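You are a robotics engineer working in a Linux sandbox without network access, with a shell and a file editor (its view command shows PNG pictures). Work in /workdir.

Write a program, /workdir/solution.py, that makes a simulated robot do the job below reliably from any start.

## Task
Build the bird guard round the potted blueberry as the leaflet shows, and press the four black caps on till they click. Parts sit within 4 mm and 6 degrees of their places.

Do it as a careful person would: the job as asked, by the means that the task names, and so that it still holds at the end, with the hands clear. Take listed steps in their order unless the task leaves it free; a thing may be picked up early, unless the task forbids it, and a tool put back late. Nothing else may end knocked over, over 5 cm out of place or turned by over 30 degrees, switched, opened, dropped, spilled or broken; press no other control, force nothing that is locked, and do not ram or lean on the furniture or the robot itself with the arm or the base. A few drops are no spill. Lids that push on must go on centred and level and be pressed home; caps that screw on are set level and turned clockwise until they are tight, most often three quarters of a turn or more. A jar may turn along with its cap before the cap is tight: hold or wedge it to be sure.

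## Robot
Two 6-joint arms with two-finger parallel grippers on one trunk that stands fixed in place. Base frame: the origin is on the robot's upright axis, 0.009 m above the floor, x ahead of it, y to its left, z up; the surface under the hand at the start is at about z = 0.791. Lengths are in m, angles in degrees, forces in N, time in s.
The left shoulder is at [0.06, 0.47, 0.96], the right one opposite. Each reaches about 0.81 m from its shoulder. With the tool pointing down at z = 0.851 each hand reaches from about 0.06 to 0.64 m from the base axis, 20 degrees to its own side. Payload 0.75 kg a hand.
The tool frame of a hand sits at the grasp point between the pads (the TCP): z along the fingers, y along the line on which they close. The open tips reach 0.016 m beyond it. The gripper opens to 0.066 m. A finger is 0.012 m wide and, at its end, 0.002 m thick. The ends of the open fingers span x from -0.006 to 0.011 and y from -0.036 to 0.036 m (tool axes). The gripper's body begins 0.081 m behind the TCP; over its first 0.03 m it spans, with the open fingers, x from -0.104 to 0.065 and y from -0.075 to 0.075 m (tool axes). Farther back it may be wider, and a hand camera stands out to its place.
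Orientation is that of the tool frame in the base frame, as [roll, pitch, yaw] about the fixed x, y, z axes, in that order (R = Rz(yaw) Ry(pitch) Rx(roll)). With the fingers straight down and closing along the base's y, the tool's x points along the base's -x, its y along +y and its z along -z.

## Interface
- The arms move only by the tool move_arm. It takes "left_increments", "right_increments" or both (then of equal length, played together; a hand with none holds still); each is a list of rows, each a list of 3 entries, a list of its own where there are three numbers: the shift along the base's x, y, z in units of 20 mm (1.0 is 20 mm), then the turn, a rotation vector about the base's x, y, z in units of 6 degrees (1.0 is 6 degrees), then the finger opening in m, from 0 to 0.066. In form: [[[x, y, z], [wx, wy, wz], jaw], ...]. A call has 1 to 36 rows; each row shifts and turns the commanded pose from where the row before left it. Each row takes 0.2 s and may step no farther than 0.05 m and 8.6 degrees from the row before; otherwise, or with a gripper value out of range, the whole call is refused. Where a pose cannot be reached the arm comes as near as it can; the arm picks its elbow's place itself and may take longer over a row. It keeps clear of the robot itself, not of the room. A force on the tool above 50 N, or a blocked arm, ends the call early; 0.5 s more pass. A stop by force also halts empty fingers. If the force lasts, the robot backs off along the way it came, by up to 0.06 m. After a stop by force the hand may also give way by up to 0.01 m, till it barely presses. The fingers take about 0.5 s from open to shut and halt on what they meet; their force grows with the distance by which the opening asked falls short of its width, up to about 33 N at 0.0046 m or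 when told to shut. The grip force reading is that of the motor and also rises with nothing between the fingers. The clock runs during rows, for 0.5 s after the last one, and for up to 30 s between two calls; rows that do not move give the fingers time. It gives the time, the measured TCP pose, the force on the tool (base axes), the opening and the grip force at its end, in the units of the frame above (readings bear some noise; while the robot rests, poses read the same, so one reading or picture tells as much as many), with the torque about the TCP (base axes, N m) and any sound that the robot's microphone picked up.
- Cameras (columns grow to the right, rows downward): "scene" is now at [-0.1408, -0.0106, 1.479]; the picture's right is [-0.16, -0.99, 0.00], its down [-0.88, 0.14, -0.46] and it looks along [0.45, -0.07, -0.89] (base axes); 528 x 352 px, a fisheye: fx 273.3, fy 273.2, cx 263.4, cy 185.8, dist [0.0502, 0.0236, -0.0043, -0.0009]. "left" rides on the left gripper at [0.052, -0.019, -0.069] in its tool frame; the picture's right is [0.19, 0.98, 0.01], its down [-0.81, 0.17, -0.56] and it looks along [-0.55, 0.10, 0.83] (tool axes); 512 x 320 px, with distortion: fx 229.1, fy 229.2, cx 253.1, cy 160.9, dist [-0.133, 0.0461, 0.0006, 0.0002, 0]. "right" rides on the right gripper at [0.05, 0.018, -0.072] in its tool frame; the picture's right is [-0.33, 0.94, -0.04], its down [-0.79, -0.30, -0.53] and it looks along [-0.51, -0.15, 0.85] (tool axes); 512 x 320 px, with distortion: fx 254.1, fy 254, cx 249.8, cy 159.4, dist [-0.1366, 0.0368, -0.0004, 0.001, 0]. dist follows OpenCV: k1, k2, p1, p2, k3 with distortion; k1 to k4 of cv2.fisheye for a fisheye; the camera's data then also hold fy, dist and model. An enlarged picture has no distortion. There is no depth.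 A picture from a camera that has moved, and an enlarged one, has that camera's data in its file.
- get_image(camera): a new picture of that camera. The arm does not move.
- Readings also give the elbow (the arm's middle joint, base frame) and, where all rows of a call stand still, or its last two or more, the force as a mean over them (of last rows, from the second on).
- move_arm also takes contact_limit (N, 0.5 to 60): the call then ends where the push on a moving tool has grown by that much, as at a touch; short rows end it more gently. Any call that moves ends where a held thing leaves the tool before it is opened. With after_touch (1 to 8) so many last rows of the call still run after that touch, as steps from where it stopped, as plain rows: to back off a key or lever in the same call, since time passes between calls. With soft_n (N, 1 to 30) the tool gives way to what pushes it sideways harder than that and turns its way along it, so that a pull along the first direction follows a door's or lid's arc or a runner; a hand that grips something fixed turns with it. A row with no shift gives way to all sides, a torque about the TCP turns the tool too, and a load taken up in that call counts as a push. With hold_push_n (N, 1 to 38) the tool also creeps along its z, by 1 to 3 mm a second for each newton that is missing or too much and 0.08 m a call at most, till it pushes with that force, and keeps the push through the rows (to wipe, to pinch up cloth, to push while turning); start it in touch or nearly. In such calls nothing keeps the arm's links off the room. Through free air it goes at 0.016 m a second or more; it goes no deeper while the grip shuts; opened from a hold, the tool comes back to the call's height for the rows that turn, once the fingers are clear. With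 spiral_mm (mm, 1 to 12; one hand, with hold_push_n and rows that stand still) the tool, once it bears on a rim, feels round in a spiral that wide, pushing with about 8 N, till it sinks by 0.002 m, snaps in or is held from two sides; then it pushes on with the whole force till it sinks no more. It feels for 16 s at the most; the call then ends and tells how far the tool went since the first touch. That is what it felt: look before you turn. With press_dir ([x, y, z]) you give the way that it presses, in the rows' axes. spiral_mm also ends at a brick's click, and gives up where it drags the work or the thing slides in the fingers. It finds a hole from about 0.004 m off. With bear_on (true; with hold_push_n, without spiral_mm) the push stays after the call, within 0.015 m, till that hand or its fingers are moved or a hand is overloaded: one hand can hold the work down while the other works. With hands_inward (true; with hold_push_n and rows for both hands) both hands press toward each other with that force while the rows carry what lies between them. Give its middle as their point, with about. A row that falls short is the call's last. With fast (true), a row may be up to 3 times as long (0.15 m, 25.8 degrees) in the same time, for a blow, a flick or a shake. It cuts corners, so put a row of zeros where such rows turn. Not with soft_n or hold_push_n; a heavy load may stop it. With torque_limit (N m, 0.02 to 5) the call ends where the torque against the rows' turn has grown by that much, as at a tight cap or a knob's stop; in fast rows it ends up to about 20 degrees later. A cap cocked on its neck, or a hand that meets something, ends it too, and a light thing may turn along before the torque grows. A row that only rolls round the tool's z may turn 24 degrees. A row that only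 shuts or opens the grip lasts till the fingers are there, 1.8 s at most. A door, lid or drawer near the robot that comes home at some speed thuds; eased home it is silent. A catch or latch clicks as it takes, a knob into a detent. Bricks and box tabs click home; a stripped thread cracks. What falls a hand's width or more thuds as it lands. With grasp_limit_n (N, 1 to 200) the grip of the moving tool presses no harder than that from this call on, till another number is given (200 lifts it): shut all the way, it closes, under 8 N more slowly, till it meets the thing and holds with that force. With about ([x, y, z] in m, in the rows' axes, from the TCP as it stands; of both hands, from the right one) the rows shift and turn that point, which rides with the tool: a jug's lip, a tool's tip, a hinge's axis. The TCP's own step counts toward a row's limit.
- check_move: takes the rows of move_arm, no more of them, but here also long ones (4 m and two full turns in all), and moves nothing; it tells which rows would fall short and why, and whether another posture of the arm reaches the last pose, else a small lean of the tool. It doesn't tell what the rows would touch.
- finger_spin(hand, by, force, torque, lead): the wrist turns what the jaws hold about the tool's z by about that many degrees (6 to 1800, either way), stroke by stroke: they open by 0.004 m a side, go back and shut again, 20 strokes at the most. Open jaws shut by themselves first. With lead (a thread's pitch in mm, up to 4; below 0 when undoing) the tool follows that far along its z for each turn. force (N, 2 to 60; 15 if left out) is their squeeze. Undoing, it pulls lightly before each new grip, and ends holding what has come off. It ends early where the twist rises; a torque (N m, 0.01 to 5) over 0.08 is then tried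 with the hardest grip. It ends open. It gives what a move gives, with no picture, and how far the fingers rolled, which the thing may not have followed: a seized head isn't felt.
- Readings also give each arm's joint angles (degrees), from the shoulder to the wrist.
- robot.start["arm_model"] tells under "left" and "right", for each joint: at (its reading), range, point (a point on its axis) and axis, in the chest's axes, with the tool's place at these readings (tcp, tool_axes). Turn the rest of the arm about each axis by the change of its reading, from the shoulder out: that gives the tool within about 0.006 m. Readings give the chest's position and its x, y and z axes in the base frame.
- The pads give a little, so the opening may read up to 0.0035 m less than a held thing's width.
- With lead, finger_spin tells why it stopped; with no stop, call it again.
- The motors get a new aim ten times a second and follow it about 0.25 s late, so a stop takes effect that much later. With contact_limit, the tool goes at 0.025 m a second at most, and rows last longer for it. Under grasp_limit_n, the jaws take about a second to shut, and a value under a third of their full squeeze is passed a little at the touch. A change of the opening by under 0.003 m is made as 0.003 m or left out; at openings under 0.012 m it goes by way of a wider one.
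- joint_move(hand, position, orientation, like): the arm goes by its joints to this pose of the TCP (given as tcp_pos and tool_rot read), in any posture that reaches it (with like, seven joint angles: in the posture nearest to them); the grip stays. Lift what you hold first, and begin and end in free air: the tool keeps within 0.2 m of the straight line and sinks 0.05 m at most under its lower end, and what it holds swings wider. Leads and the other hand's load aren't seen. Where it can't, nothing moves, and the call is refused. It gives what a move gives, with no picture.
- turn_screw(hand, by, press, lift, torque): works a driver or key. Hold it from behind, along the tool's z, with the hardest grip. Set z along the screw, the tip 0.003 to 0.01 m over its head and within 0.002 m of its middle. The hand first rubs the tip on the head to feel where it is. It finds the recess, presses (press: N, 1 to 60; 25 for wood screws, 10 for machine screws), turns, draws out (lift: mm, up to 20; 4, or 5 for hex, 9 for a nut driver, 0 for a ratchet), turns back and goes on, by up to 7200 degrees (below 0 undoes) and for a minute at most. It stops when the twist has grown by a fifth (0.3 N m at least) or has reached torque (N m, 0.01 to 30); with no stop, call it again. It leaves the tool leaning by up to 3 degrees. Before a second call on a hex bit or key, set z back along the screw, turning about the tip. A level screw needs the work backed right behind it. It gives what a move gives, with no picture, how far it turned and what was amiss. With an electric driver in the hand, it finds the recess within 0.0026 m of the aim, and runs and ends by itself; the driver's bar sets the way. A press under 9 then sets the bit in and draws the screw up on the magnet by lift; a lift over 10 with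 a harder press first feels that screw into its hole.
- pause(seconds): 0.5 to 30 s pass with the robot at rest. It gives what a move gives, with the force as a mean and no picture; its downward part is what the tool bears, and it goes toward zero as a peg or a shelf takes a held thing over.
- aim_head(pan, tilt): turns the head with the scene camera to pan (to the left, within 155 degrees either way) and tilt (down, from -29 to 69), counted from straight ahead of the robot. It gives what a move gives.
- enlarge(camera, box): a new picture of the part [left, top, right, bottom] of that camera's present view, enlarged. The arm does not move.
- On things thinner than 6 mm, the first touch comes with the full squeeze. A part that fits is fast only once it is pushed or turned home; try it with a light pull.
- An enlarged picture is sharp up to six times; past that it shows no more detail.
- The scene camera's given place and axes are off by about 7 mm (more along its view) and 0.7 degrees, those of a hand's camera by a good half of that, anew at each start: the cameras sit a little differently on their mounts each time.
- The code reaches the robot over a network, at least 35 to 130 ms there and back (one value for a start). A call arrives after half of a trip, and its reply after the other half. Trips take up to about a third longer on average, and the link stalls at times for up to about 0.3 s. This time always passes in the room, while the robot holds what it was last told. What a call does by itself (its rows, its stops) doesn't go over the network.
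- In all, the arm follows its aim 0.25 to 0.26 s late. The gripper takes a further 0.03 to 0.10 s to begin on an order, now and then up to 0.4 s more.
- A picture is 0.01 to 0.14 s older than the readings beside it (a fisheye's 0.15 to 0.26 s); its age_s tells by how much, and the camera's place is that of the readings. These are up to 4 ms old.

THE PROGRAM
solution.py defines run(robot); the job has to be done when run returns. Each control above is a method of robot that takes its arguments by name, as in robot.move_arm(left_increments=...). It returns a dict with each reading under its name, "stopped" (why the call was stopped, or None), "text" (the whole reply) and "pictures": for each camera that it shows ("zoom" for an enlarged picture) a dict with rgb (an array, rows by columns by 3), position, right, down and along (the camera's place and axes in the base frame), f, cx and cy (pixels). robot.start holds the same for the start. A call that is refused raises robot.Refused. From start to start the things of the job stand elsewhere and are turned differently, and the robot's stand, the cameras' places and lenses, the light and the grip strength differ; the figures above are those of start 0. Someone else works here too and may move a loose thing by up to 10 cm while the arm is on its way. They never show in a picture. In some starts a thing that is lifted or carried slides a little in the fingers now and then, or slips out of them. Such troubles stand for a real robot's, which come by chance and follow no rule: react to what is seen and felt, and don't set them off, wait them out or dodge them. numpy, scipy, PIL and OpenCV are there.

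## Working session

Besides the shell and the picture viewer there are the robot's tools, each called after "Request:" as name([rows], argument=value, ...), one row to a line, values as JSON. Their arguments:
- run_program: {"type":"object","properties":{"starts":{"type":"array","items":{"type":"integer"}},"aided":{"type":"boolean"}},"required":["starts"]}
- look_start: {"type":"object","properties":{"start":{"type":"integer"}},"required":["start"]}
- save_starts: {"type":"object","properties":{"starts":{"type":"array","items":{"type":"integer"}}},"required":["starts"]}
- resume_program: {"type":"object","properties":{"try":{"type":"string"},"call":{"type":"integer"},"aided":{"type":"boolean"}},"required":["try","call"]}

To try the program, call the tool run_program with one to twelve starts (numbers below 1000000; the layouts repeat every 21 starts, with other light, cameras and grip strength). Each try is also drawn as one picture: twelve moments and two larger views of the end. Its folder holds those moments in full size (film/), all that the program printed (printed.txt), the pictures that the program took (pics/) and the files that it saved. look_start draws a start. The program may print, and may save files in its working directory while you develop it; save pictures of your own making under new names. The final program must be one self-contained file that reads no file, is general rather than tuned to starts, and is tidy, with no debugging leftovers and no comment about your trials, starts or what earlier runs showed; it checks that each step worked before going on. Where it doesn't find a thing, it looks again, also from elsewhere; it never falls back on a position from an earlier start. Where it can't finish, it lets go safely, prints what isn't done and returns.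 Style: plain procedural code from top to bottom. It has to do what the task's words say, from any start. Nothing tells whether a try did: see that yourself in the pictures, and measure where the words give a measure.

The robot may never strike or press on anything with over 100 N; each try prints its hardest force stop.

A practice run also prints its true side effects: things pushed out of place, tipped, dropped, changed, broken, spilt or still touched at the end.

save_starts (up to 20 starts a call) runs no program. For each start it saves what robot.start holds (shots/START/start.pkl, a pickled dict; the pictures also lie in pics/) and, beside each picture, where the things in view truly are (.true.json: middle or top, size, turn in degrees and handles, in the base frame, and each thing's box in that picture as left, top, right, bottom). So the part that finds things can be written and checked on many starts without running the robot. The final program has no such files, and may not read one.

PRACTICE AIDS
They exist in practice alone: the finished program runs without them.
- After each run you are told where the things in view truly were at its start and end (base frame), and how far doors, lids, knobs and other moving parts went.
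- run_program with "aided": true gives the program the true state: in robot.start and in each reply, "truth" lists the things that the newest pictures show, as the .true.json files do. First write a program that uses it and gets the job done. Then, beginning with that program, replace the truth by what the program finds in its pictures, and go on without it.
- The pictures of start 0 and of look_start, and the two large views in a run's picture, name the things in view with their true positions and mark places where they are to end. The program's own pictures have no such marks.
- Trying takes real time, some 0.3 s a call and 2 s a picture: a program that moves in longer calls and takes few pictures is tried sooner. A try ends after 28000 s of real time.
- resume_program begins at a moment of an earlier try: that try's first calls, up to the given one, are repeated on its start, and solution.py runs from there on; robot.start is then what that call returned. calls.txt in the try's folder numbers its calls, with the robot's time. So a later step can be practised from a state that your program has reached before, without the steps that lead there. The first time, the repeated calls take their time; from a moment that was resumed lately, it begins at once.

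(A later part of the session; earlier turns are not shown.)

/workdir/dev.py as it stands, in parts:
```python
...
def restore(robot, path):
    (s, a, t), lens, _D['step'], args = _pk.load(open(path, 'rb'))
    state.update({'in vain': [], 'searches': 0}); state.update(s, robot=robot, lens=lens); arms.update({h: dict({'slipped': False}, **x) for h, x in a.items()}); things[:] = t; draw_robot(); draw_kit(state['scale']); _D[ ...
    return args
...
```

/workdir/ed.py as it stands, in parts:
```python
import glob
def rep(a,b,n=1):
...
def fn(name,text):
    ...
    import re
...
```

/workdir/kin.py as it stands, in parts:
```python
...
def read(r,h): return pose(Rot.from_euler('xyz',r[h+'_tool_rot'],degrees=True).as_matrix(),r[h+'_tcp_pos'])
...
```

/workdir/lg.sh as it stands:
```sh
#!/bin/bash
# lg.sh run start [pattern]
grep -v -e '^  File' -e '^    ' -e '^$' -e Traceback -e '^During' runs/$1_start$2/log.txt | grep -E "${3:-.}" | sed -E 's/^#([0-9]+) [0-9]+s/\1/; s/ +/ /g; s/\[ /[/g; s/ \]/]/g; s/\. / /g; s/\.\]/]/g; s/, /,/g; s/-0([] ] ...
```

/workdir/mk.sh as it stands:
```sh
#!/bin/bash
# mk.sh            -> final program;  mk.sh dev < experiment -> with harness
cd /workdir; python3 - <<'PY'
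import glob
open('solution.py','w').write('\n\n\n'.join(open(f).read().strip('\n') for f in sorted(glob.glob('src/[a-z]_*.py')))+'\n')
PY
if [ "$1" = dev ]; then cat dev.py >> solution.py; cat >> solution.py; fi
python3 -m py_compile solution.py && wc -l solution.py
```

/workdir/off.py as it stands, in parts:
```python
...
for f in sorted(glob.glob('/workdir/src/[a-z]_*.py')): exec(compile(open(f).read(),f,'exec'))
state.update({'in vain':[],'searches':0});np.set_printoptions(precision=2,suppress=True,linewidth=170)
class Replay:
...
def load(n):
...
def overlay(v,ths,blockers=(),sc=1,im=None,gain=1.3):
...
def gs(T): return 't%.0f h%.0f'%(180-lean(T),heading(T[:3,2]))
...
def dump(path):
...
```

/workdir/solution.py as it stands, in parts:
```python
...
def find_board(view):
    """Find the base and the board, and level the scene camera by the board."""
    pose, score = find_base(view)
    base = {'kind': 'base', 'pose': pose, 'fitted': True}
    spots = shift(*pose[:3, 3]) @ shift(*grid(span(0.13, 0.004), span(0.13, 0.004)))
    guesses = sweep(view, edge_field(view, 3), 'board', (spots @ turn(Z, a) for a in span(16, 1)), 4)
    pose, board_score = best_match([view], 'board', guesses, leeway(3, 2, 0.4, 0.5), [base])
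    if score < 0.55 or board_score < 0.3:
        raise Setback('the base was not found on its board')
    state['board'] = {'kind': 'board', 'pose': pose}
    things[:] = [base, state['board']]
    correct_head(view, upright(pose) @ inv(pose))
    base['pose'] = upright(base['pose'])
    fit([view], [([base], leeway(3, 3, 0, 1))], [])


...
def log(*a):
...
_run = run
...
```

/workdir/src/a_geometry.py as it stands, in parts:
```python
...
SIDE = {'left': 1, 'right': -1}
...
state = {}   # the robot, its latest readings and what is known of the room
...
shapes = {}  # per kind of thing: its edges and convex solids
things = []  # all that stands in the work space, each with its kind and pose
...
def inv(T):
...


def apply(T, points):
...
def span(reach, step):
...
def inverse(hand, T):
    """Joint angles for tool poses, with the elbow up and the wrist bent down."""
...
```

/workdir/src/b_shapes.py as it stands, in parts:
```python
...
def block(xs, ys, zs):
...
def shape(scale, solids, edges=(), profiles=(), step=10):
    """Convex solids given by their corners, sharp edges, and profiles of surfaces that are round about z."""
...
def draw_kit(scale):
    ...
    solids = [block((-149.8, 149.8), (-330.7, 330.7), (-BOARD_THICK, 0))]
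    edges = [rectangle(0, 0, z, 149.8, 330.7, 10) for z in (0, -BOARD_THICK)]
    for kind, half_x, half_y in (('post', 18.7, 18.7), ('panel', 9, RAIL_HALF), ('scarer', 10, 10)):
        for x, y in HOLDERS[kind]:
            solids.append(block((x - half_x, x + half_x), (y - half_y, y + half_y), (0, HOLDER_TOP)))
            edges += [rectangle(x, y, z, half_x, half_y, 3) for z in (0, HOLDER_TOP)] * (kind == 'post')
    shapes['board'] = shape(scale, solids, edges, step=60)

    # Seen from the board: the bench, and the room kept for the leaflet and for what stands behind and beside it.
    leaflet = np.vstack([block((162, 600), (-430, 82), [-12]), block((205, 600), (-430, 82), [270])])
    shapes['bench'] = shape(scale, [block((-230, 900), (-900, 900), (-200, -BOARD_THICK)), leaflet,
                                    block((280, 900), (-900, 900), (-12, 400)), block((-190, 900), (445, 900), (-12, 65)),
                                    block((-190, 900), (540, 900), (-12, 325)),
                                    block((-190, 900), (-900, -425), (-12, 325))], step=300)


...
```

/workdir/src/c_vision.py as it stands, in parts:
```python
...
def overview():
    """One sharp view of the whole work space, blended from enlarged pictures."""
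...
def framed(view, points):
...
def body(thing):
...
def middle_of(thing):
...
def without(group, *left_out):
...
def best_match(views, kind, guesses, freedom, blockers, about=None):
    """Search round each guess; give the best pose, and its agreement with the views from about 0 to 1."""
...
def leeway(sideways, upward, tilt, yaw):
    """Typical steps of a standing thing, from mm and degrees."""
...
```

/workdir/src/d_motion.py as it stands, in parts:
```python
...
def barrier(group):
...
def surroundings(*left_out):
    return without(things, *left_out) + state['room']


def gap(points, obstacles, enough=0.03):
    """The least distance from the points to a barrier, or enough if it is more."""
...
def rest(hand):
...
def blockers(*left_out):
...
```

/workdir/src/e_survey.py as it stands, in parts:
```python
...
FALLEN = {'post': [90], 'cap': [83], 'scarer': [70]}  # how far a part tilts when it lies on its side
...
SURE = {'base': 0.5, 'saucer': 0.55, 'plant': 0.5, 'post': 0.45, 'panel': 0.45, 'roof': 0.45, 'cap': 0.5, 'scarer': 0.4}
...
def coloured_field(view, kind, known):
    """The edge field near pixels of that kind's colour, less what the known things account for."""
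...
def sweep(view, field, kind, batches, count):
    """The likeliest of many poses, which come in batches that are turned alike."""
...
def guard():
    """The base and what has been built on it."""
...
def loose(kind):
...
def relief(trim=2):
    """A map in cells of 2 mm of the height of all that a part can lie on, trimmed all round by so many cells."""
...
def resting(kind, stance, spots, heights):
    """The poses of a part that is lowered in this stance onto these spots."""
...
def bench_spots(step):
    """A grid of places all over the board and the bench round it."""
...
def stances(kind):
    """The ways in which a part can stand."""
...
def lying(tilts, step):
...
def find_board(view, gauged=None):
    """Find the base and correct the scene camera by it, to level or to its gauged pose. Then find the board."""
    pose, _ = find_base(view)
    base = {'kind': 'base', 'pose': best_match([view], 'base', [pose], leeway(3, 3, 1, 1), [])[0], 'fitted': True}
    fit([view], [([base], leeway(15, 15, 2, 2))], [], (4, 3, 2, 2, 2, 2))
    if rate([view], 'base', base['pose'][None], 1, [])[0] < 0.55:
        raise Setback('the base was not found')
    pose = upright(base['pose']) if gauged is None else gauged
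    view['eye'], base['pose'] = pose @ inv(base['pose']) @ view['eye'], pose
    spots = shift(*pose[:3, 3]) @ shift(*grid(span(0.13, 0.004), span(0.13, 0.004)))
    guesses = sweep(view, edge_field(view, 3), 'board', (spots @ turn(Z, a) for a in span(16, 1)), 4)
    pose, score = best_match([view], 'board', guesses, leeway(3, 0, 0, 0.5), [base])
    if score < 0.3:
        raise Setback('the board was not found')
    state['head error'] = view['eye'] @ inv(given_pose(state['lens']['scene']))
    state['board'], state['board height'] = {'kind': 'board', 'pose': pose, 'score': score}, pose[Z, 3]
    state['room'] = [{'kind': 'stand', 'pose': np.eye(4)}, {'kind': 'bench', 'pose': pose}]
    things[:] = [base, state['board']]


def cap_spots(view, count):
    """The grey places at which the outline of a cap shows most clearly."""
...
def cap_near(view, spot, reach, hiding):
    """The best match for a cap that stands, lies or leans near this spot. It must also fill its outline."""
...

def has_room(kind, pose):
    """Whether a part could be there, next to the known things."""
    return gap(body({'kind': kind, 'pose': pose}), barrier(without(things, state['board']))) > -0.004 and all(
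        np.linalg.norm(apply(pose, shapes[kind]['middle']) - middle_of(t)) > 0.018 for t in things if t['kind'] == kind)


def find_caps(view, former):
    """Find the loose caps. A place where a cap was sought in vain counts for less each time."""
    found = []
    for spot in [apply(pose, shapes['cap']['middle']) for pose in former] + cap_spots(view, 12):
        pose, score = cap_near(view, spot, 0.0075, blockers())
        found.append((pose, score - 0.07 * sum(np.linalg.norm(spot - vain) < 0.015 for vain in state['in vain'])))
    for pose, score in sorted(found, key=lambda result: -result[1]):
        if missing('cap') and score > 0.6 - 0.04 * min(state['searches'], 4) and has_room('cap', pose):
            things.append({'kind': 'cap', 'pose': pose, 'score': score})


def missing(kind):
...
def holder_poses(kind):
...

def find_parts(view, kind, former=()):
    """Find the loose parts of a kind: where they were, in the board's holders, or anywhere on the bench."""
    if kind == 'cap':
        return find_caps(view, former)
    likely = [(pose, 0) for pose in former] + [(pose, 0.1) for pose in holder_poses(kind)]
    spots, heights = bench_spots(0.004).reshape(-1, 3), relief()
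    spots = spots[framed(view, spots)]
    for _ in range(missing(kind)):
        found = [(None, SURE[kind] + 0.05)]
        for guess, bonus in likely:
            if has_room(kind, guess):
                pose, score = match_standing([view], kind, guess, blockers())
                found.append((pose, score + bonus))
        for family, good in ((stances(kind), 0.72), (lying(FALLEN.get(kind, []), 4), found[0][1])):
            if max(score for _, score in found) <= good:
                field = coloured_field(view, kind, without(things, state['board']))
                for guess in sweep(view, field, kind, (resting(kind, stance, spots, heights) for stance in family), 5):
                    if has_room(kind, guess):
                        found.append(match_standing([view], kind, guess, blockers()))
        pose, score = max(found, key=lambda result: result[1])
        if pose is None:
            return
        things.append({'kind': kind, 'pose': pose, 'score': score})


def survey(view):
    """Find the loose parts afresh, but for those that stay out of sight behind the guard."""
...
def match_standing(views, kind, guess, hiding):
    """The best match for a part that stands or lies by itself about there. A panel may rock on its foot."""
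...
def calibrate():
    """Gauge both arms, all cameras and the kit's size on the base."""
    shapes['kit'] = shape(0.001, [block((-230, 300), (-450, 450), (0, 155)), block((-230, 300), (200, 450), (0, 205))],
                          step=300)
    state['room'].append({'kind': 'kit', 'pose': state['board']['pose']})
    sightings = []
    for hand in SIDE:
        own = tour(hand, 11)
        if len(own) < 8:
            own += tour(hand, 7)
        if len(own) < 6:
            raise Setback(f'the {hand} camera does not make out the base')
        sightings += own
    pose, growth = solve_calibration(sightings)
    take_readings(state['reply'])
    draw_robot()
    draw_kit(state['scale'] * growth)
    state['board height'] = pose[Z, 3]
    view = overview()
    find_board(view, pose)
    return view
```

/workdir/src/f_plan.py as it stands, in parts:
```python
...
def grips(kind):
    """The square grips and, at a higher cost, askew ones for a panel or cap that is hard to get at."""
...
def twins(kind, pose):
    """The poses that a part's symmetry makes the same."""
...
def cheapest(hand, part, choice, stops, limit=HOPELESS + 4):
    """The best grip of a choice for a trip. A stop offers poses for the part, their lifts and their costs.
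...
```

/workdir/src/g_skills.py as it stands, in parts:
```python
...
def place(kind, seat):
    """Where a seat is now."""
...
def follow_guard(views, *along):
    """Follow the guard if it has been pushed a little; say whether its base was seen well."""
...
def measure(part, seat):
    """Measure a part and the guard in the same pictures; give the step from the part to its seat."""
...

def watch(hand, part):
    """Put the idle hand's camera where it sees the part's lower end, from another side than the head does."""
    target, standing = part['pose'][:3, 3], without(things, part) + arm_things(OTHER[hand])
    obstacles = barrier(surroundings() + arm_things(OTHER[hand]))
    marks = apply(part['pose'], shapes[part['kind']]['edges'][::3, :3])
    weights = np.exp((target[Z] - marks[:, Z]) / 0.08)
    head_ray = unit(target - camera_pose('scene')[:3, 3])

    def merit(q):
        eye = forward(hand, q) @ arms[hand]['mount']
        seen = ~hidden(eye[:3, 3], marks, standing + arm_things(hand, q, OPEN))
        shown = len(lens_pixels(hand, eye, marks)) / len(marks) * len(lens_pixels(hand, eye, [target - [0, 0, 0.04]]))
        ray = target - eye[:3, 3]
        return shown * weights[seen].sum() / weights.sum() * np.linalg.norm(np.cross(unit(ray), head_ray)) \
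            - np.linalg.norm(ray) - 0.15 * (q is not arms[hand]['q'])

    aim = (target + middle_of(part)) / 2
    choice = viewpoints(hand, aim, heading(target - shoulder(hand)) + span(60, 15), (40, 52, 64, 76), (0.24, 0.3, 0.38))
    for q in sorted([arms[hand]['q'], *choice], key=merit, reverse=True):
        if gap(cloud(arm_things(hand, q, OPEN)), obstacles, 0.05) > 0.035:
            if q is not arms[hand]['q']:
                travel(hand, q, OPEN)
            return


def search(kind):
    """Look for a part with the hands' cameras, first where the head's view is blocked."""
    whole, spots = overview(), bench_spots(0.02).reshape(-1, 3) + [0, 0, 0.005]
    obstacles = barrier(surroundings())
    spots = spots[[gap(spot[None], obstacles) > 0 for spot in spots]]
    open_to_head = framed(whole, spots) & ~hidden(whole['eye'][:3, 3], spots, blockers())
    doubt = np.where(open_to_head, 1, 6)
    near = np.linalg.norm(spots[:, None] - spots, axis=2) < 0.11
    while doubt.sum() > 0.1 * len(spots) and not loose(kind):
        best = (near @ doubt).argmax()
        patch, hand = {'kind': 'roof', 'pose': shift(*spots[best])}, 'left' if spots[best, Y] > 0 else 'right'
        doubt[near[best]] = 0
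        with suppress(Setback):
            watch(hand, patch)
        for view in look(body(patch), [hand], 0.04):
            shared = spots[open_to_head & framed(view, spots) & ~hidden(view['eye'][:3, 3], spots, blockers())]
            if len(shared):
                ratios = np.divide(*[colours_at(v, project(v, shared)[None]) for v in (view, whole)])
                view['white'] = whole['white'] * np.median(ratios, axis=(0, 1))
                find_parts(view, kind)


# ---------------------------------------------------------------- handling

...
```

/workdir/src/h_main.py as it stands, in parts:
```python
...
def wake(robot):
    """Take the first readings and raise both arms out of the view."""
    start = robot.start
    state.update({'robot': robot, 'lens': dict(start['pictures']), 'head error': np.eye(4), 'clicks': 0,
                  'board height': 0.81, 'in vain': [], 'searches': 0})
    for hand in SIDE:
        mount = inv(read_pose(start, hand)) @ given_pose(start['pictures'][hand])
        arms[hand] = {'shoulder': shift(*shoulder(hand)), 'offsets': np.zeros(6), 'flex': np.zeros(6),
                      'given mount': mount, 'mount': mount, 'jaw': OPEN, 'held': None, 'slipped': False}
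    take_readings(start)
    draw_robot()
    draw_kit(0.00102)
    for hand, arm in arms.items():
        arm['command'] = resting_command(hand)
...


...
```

View /workdir/v/a.jpg

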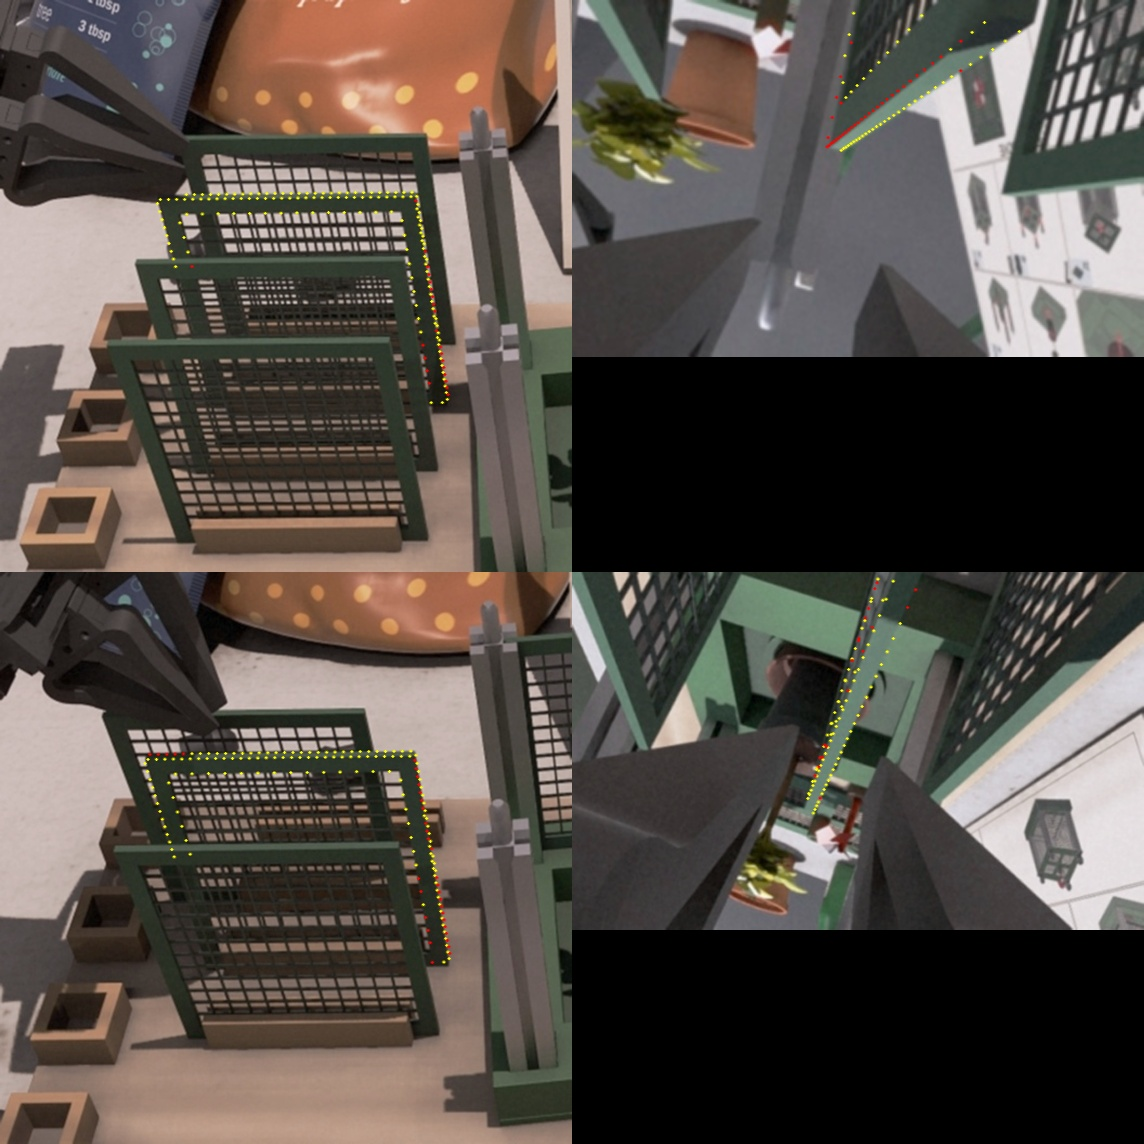

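```bash
cd /workdir && python3 - <<'EOF'
from ed import *
fn('has_room','''def vacant(kind, pose):
    """Whether no known part of this kind is there already."""
    middle = apply(pose, shapes[kind]['middle'])
    return all(np.linalg.norm(middle - middle_of(t)) > 0.018 for t in things if t['kind'] == kind)


def has_room(kind, pose):
    """Whether a part could be there, next to the known things."""
    others = barrier(without(things, state['board']))
    return vacant(kind, pose) and gap(body({'kind': kind, 'pose': pose}), others) > -0.004


def credit(kind, pose, score):
    """A match counts for less each time that a part was sought there in vain."""
    middle = apply(pose, shapes[kind]['middle'])
    return score - 0.07 * sum(np.linalg.norm(middle - vain) < 0.015 for vain in state['in vain'])
''')
fn('find_caps','''def find_caps(view, former):
    """Find the loose caps; the longer one is missed, the less sure a match need be."""
    spots = [apply(pose, shapes['cap']['middle']) for pose in former] + cap_spots(view, 12)
    found = [cap_near(view, spot, 0.0075, blockers()) for spot in spots]
    enough = 0.6 - 0.04 * min(state['searches'], 4)
    for pose, score in sorted(found, key=lambda result: -credit('cap', *result)):
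        if missing('cap') and credit('cap', pose, score) > enough and has_room('cap', pose):
            things.append({'kind': 'cap', 'pose': pose, 'score': score})
''')
fn('find_parts','''def find_parts(view, kind, former=()):
    """Find the loose parts of a kind: where they were, in the board's holders, or anywhere on the bench."""
    if kind == 'cap':
        return find_caps(view, former)
    likely = [(pose, 0) for pose in former] + [(pose, 0.1) for pose in holder_poses(kind)]
    spots, heights = bench_spots(0.004).reshape(-1, 3), relief()
    spots = spots[framed(view, spots)]

    def rated(guess, bonus=0):
        pose, score = match_standing([view], kind, guess, blockers())
        return pose, credit(kind, pose, score + bonus)

    for _ in range(missing(kind)):
        found = [(None, SURE[kind] + 0.05)] + [rated(guess, bonus) for guess, bonus in likely if vacant(kind, guess)]
        for family, good in ((stances(kind), 0.72), (lying(FALLEN.get(kind, []), 4), found[0][1])):
            if max(score for _, score in found) <= good:
                field = coloured_field(view, kind, without(things, state['board']))
                guesses = sweep(view, field, kind, (resting(kind, stance, spots, heights) for stance in family), 5)
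                found += [rated(guess) for guess in guesses if has_room(kind, guess)]
        pose, score = max(found, key=lambda result: result[1])
        if pose is None:
            return
        things.append({'kind': kind, 'pose': pose, 'score': score})
''')
fn('sits','''def is_home(part, seat):
    miss = measure(part, seat)
    return np.linalg.norm(miss[:3]) < 0.0035 and np.linalg.norm(miss[3:]) < np.radians(4.5)


def sits(part, seat):
    """Check whether a part that was left at this seat is home in it, and if so count it to the guard.

    In doubt, look again with the arms out of the head's way."""
    kind, left_at = part['kind'], part['pose']
    with suppress(Setback):
        part['fitted'] = part.get('clicked') if kind == 'cap' else is_home(part, seat)
    if not part.get('fitted') and kind != 'cap':
        part['pose'] = left_at
        for hand in SIDE:
            rest(hand)
        watch('left' if (left_at - things[0]['pose'])[Y, 3] > 0 else 'right', part)
        part['fitted'] = is_home(part, seat)
    if part['fitted'] and kind in ('post', 'panel'):
        part['pose'] = place(kind, seat)
    return part['fitted']
''')
rep("def watch(hand, part):","def watch(hand, part, tilts=(40, 52, 64, 76)):")
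rep("+ span(60, 15), (40, 52, 64, 76), (0.24","+ span(60, 15), tilts, (0.24")
rep('''    """Look for a part with the hands' cameras, first where the head's view is blocked."""
''','''    """Look for a part with the hands' cameras, first where the head's view is blocked.

    A tall part could be anywhere in the hands' way, so then they keep above the whole kit."""
''')
rep('''    while doubt.sum() > 0.1 * len(spots) and not loose(kind):
''','''    state['keep high'] = kind != 'cap'
    while doubt.sum() > 0.1 * len(spots) and not loose(kind):
''')
rep("            watch(hand, patch)\n","            watch(hand, patch, (16, 28, 40, 52) if state['keep high'] else (28, 40, 52, 64))\n")
rep('''                find_parts(view, kind)

''','''                find_parts(view, kind)
    state['keep high'] = False

''')
rep("""    return without(things, *left_out) + state['room']""","""    return without(things, *left_out) + state['room'] + [dict(state['board'], kind='kit')] * state['keep high']""")
rep('''    shapes['kit'] = shape(0.001, [block((-230, 300), (-450, 450), (0, 155)), block((-230, 300), (200, 450), (0, 205))],
                          step=300)
    state['room'].append({'kind': 'kit', 'pose': state['board']['pose']})
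''','')
rep('''    find_board(view, pose)
''','''    find_board(view, pose)
    state['keep high'] = False
''')
rep('''    # Seen from the board: the bench,''','''    # Seen from the board: the room that the loose parts may take up.
    shapes['kit'] = shape(scale, [block((-225, 295), (-440, 440), (0, 152)), block((-225, 295), (196, 440), (0, 201))],
                          step=300)

    # Seen from the board: the bench,''')
rep("'in vain': [], 'searches': 0})\n    for hand in SIDE","'keep high': True, 'in vain': [], 'searches': 0})\n    for hand in SIDE")
rep("{'kind': 'board', 'pose': pose, 'score': score}","{'kind': 'board', 'pose': pose}")
rep('''    view = overview()
    if not follow_guard([view]):''','''    view, board = overview(), state['board']
    board['pose'] = best_match([view], 'board', [board['pose']], leeway(2, 0, 0, 0.7), blockers(board))[0]
    if not follow_guard([view]):''')
rep("state.update({'in vain': [], 'searches': 0}); state.update(s","state.update({'keep high': False}); state.update(s")
s=open('off.py').read().replace("'searches':0}","'searches':0,'keep high':False}");open('off.py','w').write(s)
EOF
W=200 ./lg.sh 024 55 'survey|SETBACK|search' | head -20; python3 - <<'EOF'
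import pickle,glob
for f in sorted(glob.glob('/workdir/runs/024_start55/o/*survey.pkl'))[:2]:
    T=pickle.load(open(f,'rb'))[3];print({tuple(t['centre']) for t in T if t['name']=='post cap'},{(tuple(t['centre']),t['yaw']) for t in T if 'board' in t['name'] or 'leaf' in t['name']})
EOF
sed -n 75,301p src/f_plan.py
```

```text
65 survey sa91 pl77 ro70 po85 po85 po80 po74 pa86 pa77 pa82 pa87 sc79 ca93 ca82 ca77 ca72
593 SETBACK no hand can take the cap to its place ['advance','carry_on','plan']
601 survey sc79 ca76
601 SETBACK no hand can take the cap to its place ['advance','carry_on','plan']
607 survey sc78 ca71
607 SETBACK no hand can take the cap to its place ['advance','carry_on','plan']
613 survey sc78 ca62
613 SETBACK no hand can take the cap to its place ['advance','carry_on','plan']
619 survey sc79
625 survey sc79
633 search right cap []
635 search left cap [(array([681.9,-194.1,808.6]),np.float64(0.6775210572189863))]
635 SETBACK no hand can take the cap to its place ['advance','carry_on','plan']
643 survey sc79
649 survey sc79
657 search right cap []
659 search left cap []
661 search right cap []
663 search left cap []
665 search left cap []
{(0.408, 0.057, 0.82), (0.443, 0.281, 0.808), (0.319, 0.181, 0.808), (0.727, 0.034, 0.808)} set()
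{(0.527, -0.177, 1.002), (0.392, -0.145, 1.002), (0.559, -0.042, 1.002), (0.727, 0.034, 0.808)} set()
def drawn_back(kind, tool):
    """Where the open hand is clear of the part."""
    return shift(z=0.03) @ tool @ shift(z=-0.02) if kind == 'panel' else tool @ shift(z=-0.05)


def effort(hand, kind, tools, lift):
    """The strain of reaching these tool poses, and of lifting from them."""
    q = np.array([inverse(hand, T) for T in
                  (drawn_back(kind, tools), tools, shift(z=lift / 2) @ tools, shift(z=lift) @ tools)])
    return strain(q).max(0) + (np.abs(np.diff(q, axis=0)).max((0, -1)) / 40) ** 4


def clearance(moving, points, obstacles):
    return min(gap(cloud(moving), obstacles, 0.02), gap(points, barrier(moving), 0.02))


def crowding(hand, kind, pose, grip, lift, points, obstacles):
    """The cost of how near the arm comes to things as it takes a part from this pose, or leaves it there."""
    tool, part = pose @ grip, [{'kind': kind, 'pose': pose}]
    back, up = drawn_back(kind, tool), min(lift, 0.04)
    wide, shut = jaw_gap(kind, grip), mm(WIDTH[kind])
    fingers, palm = 0.02, 0.004 + clearance(gripper_things(hand, tool, shut)[2:], cloud(part), barrier(part))
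    for T, opening in ((tool, shut), (tool, wide), (nudge(tool, between(tool, back) / 2), wide), (back, wide),
                       (shift(z=up / 2) @ tool, shut), (shift(z=up) @ tool, shut)):
        moving = gripper_things(hand, T, opening)
        fingers = min(fingers, clearance(moving[:2], points, obstacles))
        palm = min(palm, clearance(moving[2:], points, obstacles))
        if fingers < -0.001 or palm < 0.0005:
            return np.inf
    forearms = [arm_things(hand, q, wide)[-1] for q in inverse(hand, np.array([tool, back]))]
    if gap(cloud(forearms), obstacles) < 0:
        return np.inf
    tight = np.maximum(0, [1 - fingers / 0.007, 1.2 - palm / 0.014])
    return np.sum(tight ** 2 + tight ** 8)


def off_the_floor(hand, tools, opening, heights):
    """A quick test of which tool poses keep the fingertips and the camera above the bench and board."""
    marks = np.vstack([block((-3, 11), (-1, 1), [16]) * [0.001, opening / 2 + 0.002, 0.001],
                       arms[hand]['mount'][:3, 3] + [0.02, 0, 0]])
    points = marks @ tools[:, :3, :3].transpose(0, 2, 1) + tools[:, None, :3, 3]
    return (points[..., Z] > height_at(heights, points)).all(1)


def reach_costs(hand, part, grip, poses, lifts, heights):
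    """The cost of holding a part in each of these poses, if nothing stands in the way."""
    kind, tools, costs = part['kind'], poses @ grip, np.full(len(poses), np.inf)
    sound = (tools[:, Z, Z] < 0.1) & (np.abs(tools[:, Z, Y]) < 0.4)
    if kind == 'cap':
        sound &= off_the_floor(hand, tools, jaw_gap(kind, grip), heights)
    costs[sound] = effort(hand, kind, tools[sound], np.broadcast_to(lifts, len(poses))[sound])
    if holder(part) == hand:
        costs += np.abs(inverse(hand, tools) - arms[hand]['q']).max(-1) / 500
    return costs


def appraise(hand, part, grip, stops, points, obstacles, heights):
    """Ever closer lower bounds on the cost of a trip with this grip. The last one comes with a pose for each stop."""
    kind, tables, trip = part['kind'], [], []
    for poses, lifts, extra in stops:
        tables.append(extra + reach_costs(hand, part, grip, poses, lifts, heights))
        yield sum(table.min() for table in tables), None
    for table, (poses, lifts, _) in zip(tables, stops):
        checked = set()
        while (best := table.argmin()) not in checked:
            checked.add(best)
            lift = np.broadcast_to(lifts, len(poses))[best]
            table[best] += crowding(hand, kind, poses[best], grip, lift, points, obstacles)
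            yield sum(table.min() for table in tables), None
        trip.append(poses[best])
    yield sum(table.min() for table in tables), trip


def cheapest(hand, part, choice, stops, limit=HOPELESS + 4):
    """The best grip of a choice for a trip. A stop offers poses for the part, their lifts and their costs.

    Gives the cost, the grip's number and a pose for each stop."""
    scene = cloud(without(things, part)), barrier(surroundings(part)), relief(0)
    appraisals = [appraise(hand, part, grip, stops, *scene) for grip in choice[0]]
    bounds, trips = np.zeros(len(appraisals)), {}
    for _ in range(12000):
        g = (choice[1] + bounds).argmin()
        if choice[1][g] + bounds[g] > limit:
            break
        if trips.get(g):
            return choice[1][g] + bounds[g], g, trips[g]
        bounds[g], trips[g] = next(appraisals[g])
    return np.inf, g, None


def depth(kind, seat):
    """How far a part sinks into a seat, which may also be one of the board's holders."""
    return mm(DEPTH[kind] if seat[Z, 3] > state['board height'] + 0.003 else HOLDER_TOP)


def seat_stop(kind, seat):
    """Deep in its seat, a part may be let go a little early, where the posts leave the hand no room."""
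    poses = twins(kind, seat)
    number, early = grid(range(len(poses)), np.arange(0, depth(kind, seat) / 3.6, 0.01))
    return shift(z=early) @ poses[number], depth(kind, seat) + 0.012 - early, early / 0.03


def hand_over_plans(hand, part, seat, choice, fetch):
    """Ways to pass the part in the air to the other hand, which takes it from the opposite side."""
    kind, taker = part['kind'], OTHER[hand]
    second, second_costs = square_grips(kind)
    x, y, z, yaw = grid((0.22, 0.28, 0.34), span(0.08, 0.08), (0.1, 0.16), np.arange(0, 360, 90))
    meetings = shift(x, y, z + state['board height']) @ turn(Z, yaw)
    opening = jaw_gap(kind, second[0])
    givers = [gripper_things(hand, grip, opening) for grip in choice[0]]
    found = 0
    while found < 4 and np.isfinite(second_costs).sum() > len(second) / 2:
        onward, s, _ = cheapest(taker, part, (second, second_costs), [seat_stop(kind, seat)], HOPELESS)
        if onward == np.inf:  # then the part has to be handed back, to a better grip
            onward, s, _ = cheapest(taker, part, (second, second_costs), [(meetings, 0, HOPELESS)])
        second_costs[s] = np.inf
        opposite = turn(Z, 180) @ second[s]
        other = gripper_things(taker, opposite, opening)
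        room = np.array([clearance(giver, cloud(other), barrier(other)) for giver in givers])
        costs = choice[1] + np.where(room < 0.005, np.inf, (1 - room / 0.02) ** 2)
        cost, g, poses = cheapest(hand, part, (choice[0], costs),
                                  fetch + [(meetings, 0, effort(taker, kind, meetings @ opposite, 0))])
        found += cost < np.inf or onward == np.inf
        yield {'cost': cost + onward + DETOUR, 'way': 'hand over', 'hand': hand, 'grip': choice[0][g], 'poses': poses,
               'next grip': second[s]}


def free_spots(part):
    """Places on the board before the base where there is room to put the part down."""
    x, y = grid((-115, -85), span(240, 60))
    spots = apply(state['board']['pose'], mm(np.c_[x, y, 0 * x]))
    obstacles = barrier(without(things, part, state['board']))
    room = np.array([gap(spot[None] + [0, 0, 0.01], obstacles, 0.1) for spot in spots])
    return spots[room > min(0.05, 0.9 * room.max())]


def put_down_plans(hand, part, seat, choice, fetch):
    """Ways to put the part down so that it can be taken up with a better grip, or by the other hand."""
    kind, spots = part['kind'], free_spots(part)
    grip, costs = square_grips(kind)
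    ways = lying([0, *FALLEN[kind]], 30)[11:] if kind == 'cap' else stances(kind)[::2]
    poses = np.array([twins(kind, pose) for stance in ways for pose in resting(kind, stance, spots, relief())])
    tools = poses[:, :, None] @ grip
    sound = (tools[..., Z, Z] < -0.6) & (np.abs(tools[..., Z, Y]) < (0.05 if kind == 'cap' else 0.4))
    hope = np.full(len(poses), np.inf)
    for taker in SIDE:
        seating = [cheapest(taker, part, (g[None], c[None]), [seat_stop(kind, seat)])[0] for g, c in zip(grip, costs)]
        taking = np.where(sound, strain(inverse(taker, tools)), np.inf)
        hope = np.minimum(hope, (taking + np.minimum(seating, HOPELESS)).min((1, 2)))
    for _ in range(4):
        stop = poses.reshape(-1, 4, 4), 0.03, np.repeat(hope, poses.shape[1])
        cost, g, trip = cheapest(hand, part, choice, fetch + [stop], 2 * HOPELESS)
        if cost == np.inf:
            return
        chosen = np.abs(poses - trip[-1]).max((2, 3)).min(1).argmin()
        stops = [(poses[chosen], 0.035, 0), seat_stop(kind, seat)]
        onward = min(HOPELESS + 4, *(cheapest(taker, part, (grip, costs), stops)[0] for taker in SIDE))
        yield {'cost': cost - hope[chosen] + onward + DETOUR, 'way': 'put down', 'hand': hand, 'grip': choice[0][g],
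               'poses': trip}
        if onward < hope[chosen] + 1.5:
            return
        hope[chosen] = onward


def headroom(part, seat):
    """How far a part has to be lifted to be free."""
    miss = seat[:3, 3] - part['pose'][:3, 3]
    return max(0.035, (miss[Z] + depth(part['kind'], seat) + 0.012) * (np.linalg.norm(miss[:2]) < 0.025))


def plan(parts, seat):
    """The best next trip for one of these parts toward the seat."""
    plans, trips = [], []
    for part in parts:
        kind, hand = part['kind'], holder(part)
        if hand:
            trips.append((hand, part, seat, (arms[hand]['grip'][None], np.zeros(1)), []))
        else:
            fetch = twins(kind, part['pose']), headroom(part, seat), 0
            trips += [(hand, part, seat, grips(kind), [fetch]) for hand in SIDE]
    trips = [trip for trip in trips if not trip[4] or cheapest(*trip[:2], *trip[3:])[0] < np.inf]
    for hand, part, _, choice, fetch in trips:
        cost, g, poses = cheapest(hand, part, choice, fetch + [seat_stop(part['kind'], seat)])
        plans.append({'cost': cost, 'way': 'seat', 'hand': hand, 'grip': choice[0][g], 'poses': poses, 'part': part})
    if plans and min(p['cost'] for p in plans) > DETOUR + 0.7:
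        for trip in trips:
            detours = hand_over_plans if trip[1]['kind'] in ('post', 'panel') else put_down_plans
            plans += [dict(p, part=trip[1]) for p in detours(*trip)]
    if not plans or min(p['cost'] for p in plans) == np.inf:
        for part in parts:
            part['lost'] = not holder(part)
        raise Setback(f"no hand can take the {parts[0]['kind']} to its place")
    return min(plans, key=lambda p: p['cost'])


def seats():
    """Each part's pose on the base in the leaflet's order, the far ones first."""
    corners = [(PITCH, PITCH), (PITCH, -PITCH), (-PITCH, -PITCH), (-PITCH, PITCH)]
    roof = BASE_FLOOR + POST_SHOULDER
    order = [('saucer', 0, 0, BASE_FLOOR, 0), ('plant', 0, 0, BASE_FLOOR + SAUCER_FLOOR, 0)]
    order += [('post', x, y, BASE_FLOOR, 0) for x, y in corners]
    order += [('panel', PITCH, 0, BASE_TOP, yaw) for yaw in (0, -90, 90, 180)]
    order += [('roof', 0, 0, roof, 0)] + [('cap', x, y, roof + ROOF_PLATE, 0) for x, y in corners]
    order += [('scarer', 0, 0, roof + ROOF_PLATE, 0)]
    return [(kind, turn(Z, yaw) @ shift(*mm([x, y, z]))) for kind, x, y, z, yaw in order]


def best_stand():
    """The pose near its present one in which the arms best get the panels into all sides of the base."""
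    base, (grip, costs) = things[0], square_grips('panel')
    posts = [{'kind': kind, 'pose': base['pose'] @ seat} for kind, seat in seats() if kind == 'post']
    sides = [seat_stop(kind, base['pose'] @ seat) for kind, seat in seats() if kind == 'panel']
    scene = cloud(posts), barrier(posts)
    costs = costs[:, None] + [[crowding('left', 'panel', pose, g, 0, *scene) for pose in sides[0][0]] for g in grip]
    obstacles = barrier(without(things, base, state['board']))
    x, y, yaw = grid(span(0.03, 0.015)[:3], span(0.03, 0.015), span(24, 8))
    best = np.inf, base['pose']
    for pose, distance, angle in zip(shift(x, y) @ base['pose'] @ turn(Z, yaw), np.hypot(x, y), np.abs(yaw)):
        moved = distance + angle > 0
        if distance < 0.035 and (not moved or gap(body({'kind': 'base', 'pose': pose}), obstacles) > 0.012):
            cost = moved + 10 * distance + (angle / 22) ** 3
            for poses, lifts, extra in sides:
                tools = pose @ inv(base['pose']) @ poses @ grip[:, None]
                efforts = [effort(hand, 'panel', tools, lifts) for hand in SIDE]
                cost += min(HOPELESS, (costs + extra + efforts).min())
            best = min(best, (cost, pose), key=lambda pair: pair[0])
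    return best[1]
```

```bash
cd /workdir && cat t36.py | head -30; sed -n 95,145p src/a_geometry.py; cat > t75.py <<'EOF'
exec(open('off.py').read())
vs,_,T=dump('runs/024_start55/o/0601_survey.pkl');cap=loose('cap')[0];print(cap['pose'],middle_of(cap),inv(state['board']['pose'])@cap['pose'],state['board']['pose'])
def tryit(tag):
    for h in SIDE:
        c,g,p=cheapest(h,cap,grips('cap'),[(twins('cap',cap['pose']),.035,0)],60);print(tag,h,c,p and (gs(p[0]@grips('cap')[0][g]),inverse(h,p[0]@grips('cap')[0][g])))
tryit('all');W=list(things);things[:]=[W[0],W[1],cap];tryit('no guard');things[:]=W;R=state['room'];state['room']=R[:1];tryit('no leaflet');things[:]=[W[0],W[1],cap];tryit('neither');things[:]=W
cv2.imwrite('v/a.jpg',overlay(vs[0],[cap],things)[100:700,300:1200])
EOF
python3 t75.py
```

```text
"why is a cap not to be had"
exec(open('off.py').read())
def worst(m,part):
    R=[]
    for t in surroundings(part):
        for i,pl in enumerate(shapes[t['kind']]['planes']):
            P=apply(inv(t['pose']),cloud(m));R.append(((P@pl[:,:3].T+pl[:,3]).max(1).min(),t['kind']+str(i)))
    R.sort();return ' '.join('%s:%.0f'%(n,1000*d) for d,n in R[:2] if d<.006)
def why(part,n=6):
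    G,C=grips('cap');poses=twins('cap',part['pose']);points,obst=cloud(without(things,part)),barrier(surroundings(part));R=[]
    for h in SIDE:
        tools=poses@G[:,None];sound=(tools[...,Z,Z]<.1)&(np.abs(tools[...,Z,Y])<.4);e=np.full(sound.shape,np.inf);e[sound]=effort(h,'cap',tools[sound],.035)
        print(h,np.isfinite(e).sum())
        for g,s in zip(*np.nonzero(np.isfinite(e))):
            m=gripper_things(h,tools[g,s],jaw_gap('cap',G[g]));f,p=clearance(m[:2],points,obst),clearance(m[2:],points,obst)
            R.append((min(f-.0005,p-.003),f,p,h,e[g,s],C[g],g,s,tools[g,s]))
    R.sort(reverse=True,key=lambda r:r[0])
    for _,f,p,h,e,c,g,s,T in R[:n]:
        m=arm_things(h,inverse(h,T),jaw_gap('cap',G[g]))
        print('%.1f+%.1f'%(e,c),gs(T),'roll%.0f'%np.degrees(np.arcsin(T[Z,Y])),inverse(h,T).round(),'F',worst(m[:2],part),'P',worst(m[2:3],part),'A',worst(m[3:],part),'%.1f'%crowding(h,'cap',poses[s],G[g],.035,points,obst))

# ---------------------------------------------------------------- arm kinematics

UPPER_ARM, ELBOW_OFFSET, FOREARM, HAND = 0.3, 0.06, 0.3, 0.1997


def shoulder(hand):
    return np.array([0.06, 0.47 * SIDE[hand], 0.96])


def links(hand, q):
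    """The frames of the upper arm, forearm, wrist and tool."""
    s = -SIDE[hand]
    q = np.transpose(q)
    upper = arms[hand]['shoulder'] @ turn(Z, s * q[0]) @ turn(Y, q[1])
    fore = upper @ shift(ELBOW_OFFSET, 0, UPPER_ARM) @ turn(Y, q[2] - 90)
    wrist = fore @ shift(FOREARM) @ turn(X, s * q[3]) @ turn(Y, q[4])
    return upper, fore, wrist, wrist @ turn(X, s * q[5]) @ shift(HAND) @ turn(Y, 90)


def forward(hand, q):
    return links(hand, q)[3]


def inverse(hand, T):
    """Joint angles for tool poses, with the elbow up and the wrist bent down."""
    s = -SIDE[hand]
    T = inv(arms[hand]['shoulder']) @ T
    w = T[..., :3, 3] - HAND * T[..., :3, Z]
    a, b = np.hypot(ELBOW_OFFSET, UPPER_ARM), FOREARM
    d = np.clip(np.linalg.norm(w, axis=-1), 0.02, a + b - 1e-6)
    kink = np.degrees(np.arctan2(ELBOW_OFFSET, UPPER_ARM))
    bearing = np.degrees(np.arctan2(w[..., Y], w[..., X]))
    rise = np.arctan2(w[..., Z], np.hypot(w[..., X], w[..., Y]))
    q2 = 90 - kink - np.degrees(rise + np.arccos((a * a + d * d - b * b) / (2 * a * d)))
    q3 = 180 + kink - np.degrees(np.arccos((a * a + b * b - d * d) / (2 * a * b)))
    M = turn(Y, 90 - q2 - q3) @ turn(Z, -bearing) @ T @ turn(Y, -90)
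    q4 = np.degrees(np.arctan2(M[..., 1, 0], -M[..., 2, 0]))
    q5 = np.degrees(np.arccos(np.clip(M[..., 0, 0], -1, 1)))
    q6 = np.degrees(np.arctan2(M[..., 0, 1], M[..., 0, 2]))
    return np.stack([s * bearing, q2, q3, s * q4, q5, s * q6], -1)


def strain(q):
    """0 for an easy posture, about 4 close to a limit or a singularity, infinite beyond."""
    low, easy_low = np.array([[-100, -80, 24, -165, 13, -165], [-90, -60, 58, -120, 32, -135]])
    high, easy_high = np.array([[120, 68, 160, 165, 119, 167], [100, 58, 140, 120, 103, 135]])
    excess = np.maximum(0, np.maximum((easy_low - q) / (easy_low - low), (q - easy_high) / (high - easy_high)))
    return np.where(excess.max(-1) > 1.15, np.inf, (excess ** 2 + 3 * np.minimum(excess, 1.05) ** 8).sum(-1))


[[ 0.06 -0.86  0.51  0.72]
 [ 0.1   0.51  0.85  0.01]
 [-0.99  0.    0.12  0.81]
 [ 0.    0.    0.    1.  ]] [0.73 0.03 0.81] [[ 0.05 -0.91  0.41  0.24]
 [ 0.11  0.41  0.9   0.13]
 [-0.99  0.    0.12 -0.  ]
 [ 0.    0.    0.    1.  ]] [[ 0.99  0.11  0.    0.46]
 [-0.11  0.99  0.   -0.09]
 [ 0.    0.    1.    0.81]
 [ 0.    0.    0.    1.  ]]
all left inf None
all right inf None
no guard left inf None
no guard right inf None
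no leaflet left inf None
no leaflet right inf None
neither left inf None
neither right inf None
```

View /workdir/v/a.jpg

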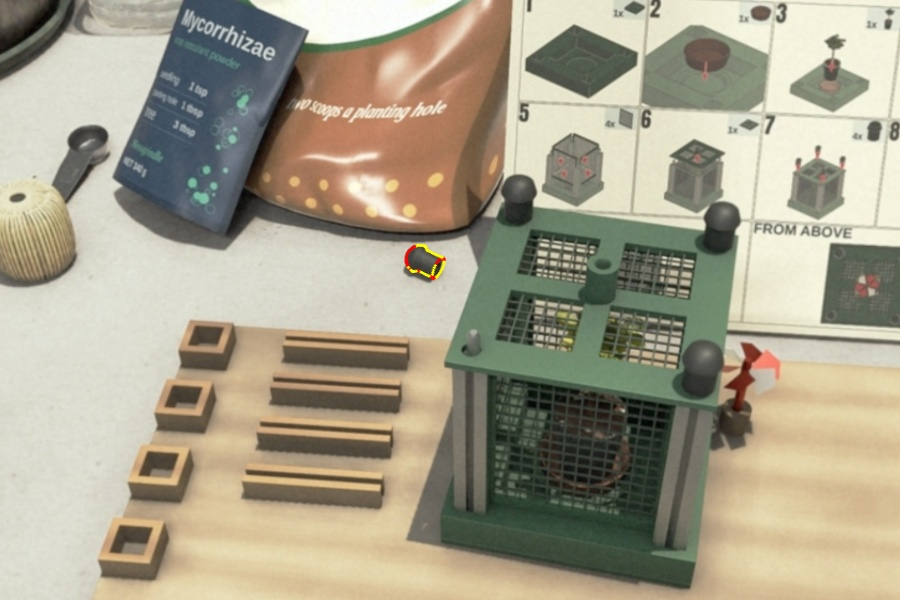

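```bash
cd /workdir && python3 - <<'EOF'
import glob,json,pickle,numpy as np,re
C={}
for f in glob.glob('shots/*/pics/*.true.json')+glob.glob('shots/*/*.true.json'):
    n=int(f.split('/')[1]);J=json.load(open(f));J=J if isinstance(J,list) else J.get('things',J)
    for t in J:
        if t['name']=='post cap': C.setdefault(n,set()).add(tuple(t['centre']))
for d in glob.glob('runs/02[0134]_start*'):
    for f in sorted(glob.glob(d+'/o/*survey.pkl'))[:1]:
        for t in pickle.load(open(f,'rb'))[3]:
            if t['name']=='post cap': C.setdefault(int(d.split('start')[1]),set()).add(tuple(t['centre']))
for l in range(21):
    print(l,*['%d:%.0f'%(n,1000*max(min(np.hypot(c[0]-.06,c[1]-s) for s in(.47,-.47)) for c in C[n])) for n in sorted(C) if n%21==l])
EOF
```

```text
0 0:531 21:531 42:531
1 1:669 22:702 43:720
2 2:495 23:495 44:480
3 3:458 24:520 45:520
4 4:669 25:666 46:648 67:648
5 5:492
6 6:627 27:625 48:625
7 7:693 49:665 70:637
8
9 9:522 30:522
10 31:593
11 32:560
12 12:523 33:523 54:523
13 13:739 34:738 55:797 76:800
14 14:709 35:710 56:711
15 15:509 36:509 57:509
16 16:491 37:526
17
18 18:677 39:691 60:683
19 19:602 40:597 61:597
20 41:578
```

```bash
cd /workdir && ./mk.sh dev <<'EOF'
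def experiment(robot): _run(robot); log('END', len(guard()))
EOF
python3 -c "import ast;ast.parse(open('solution.py').read())" && python3 -m pyflakes solution.py 2>&1 | head; cp -r src old/src_025
```

```text
2306 solution.py
python3.13: No module named pyflakes
```

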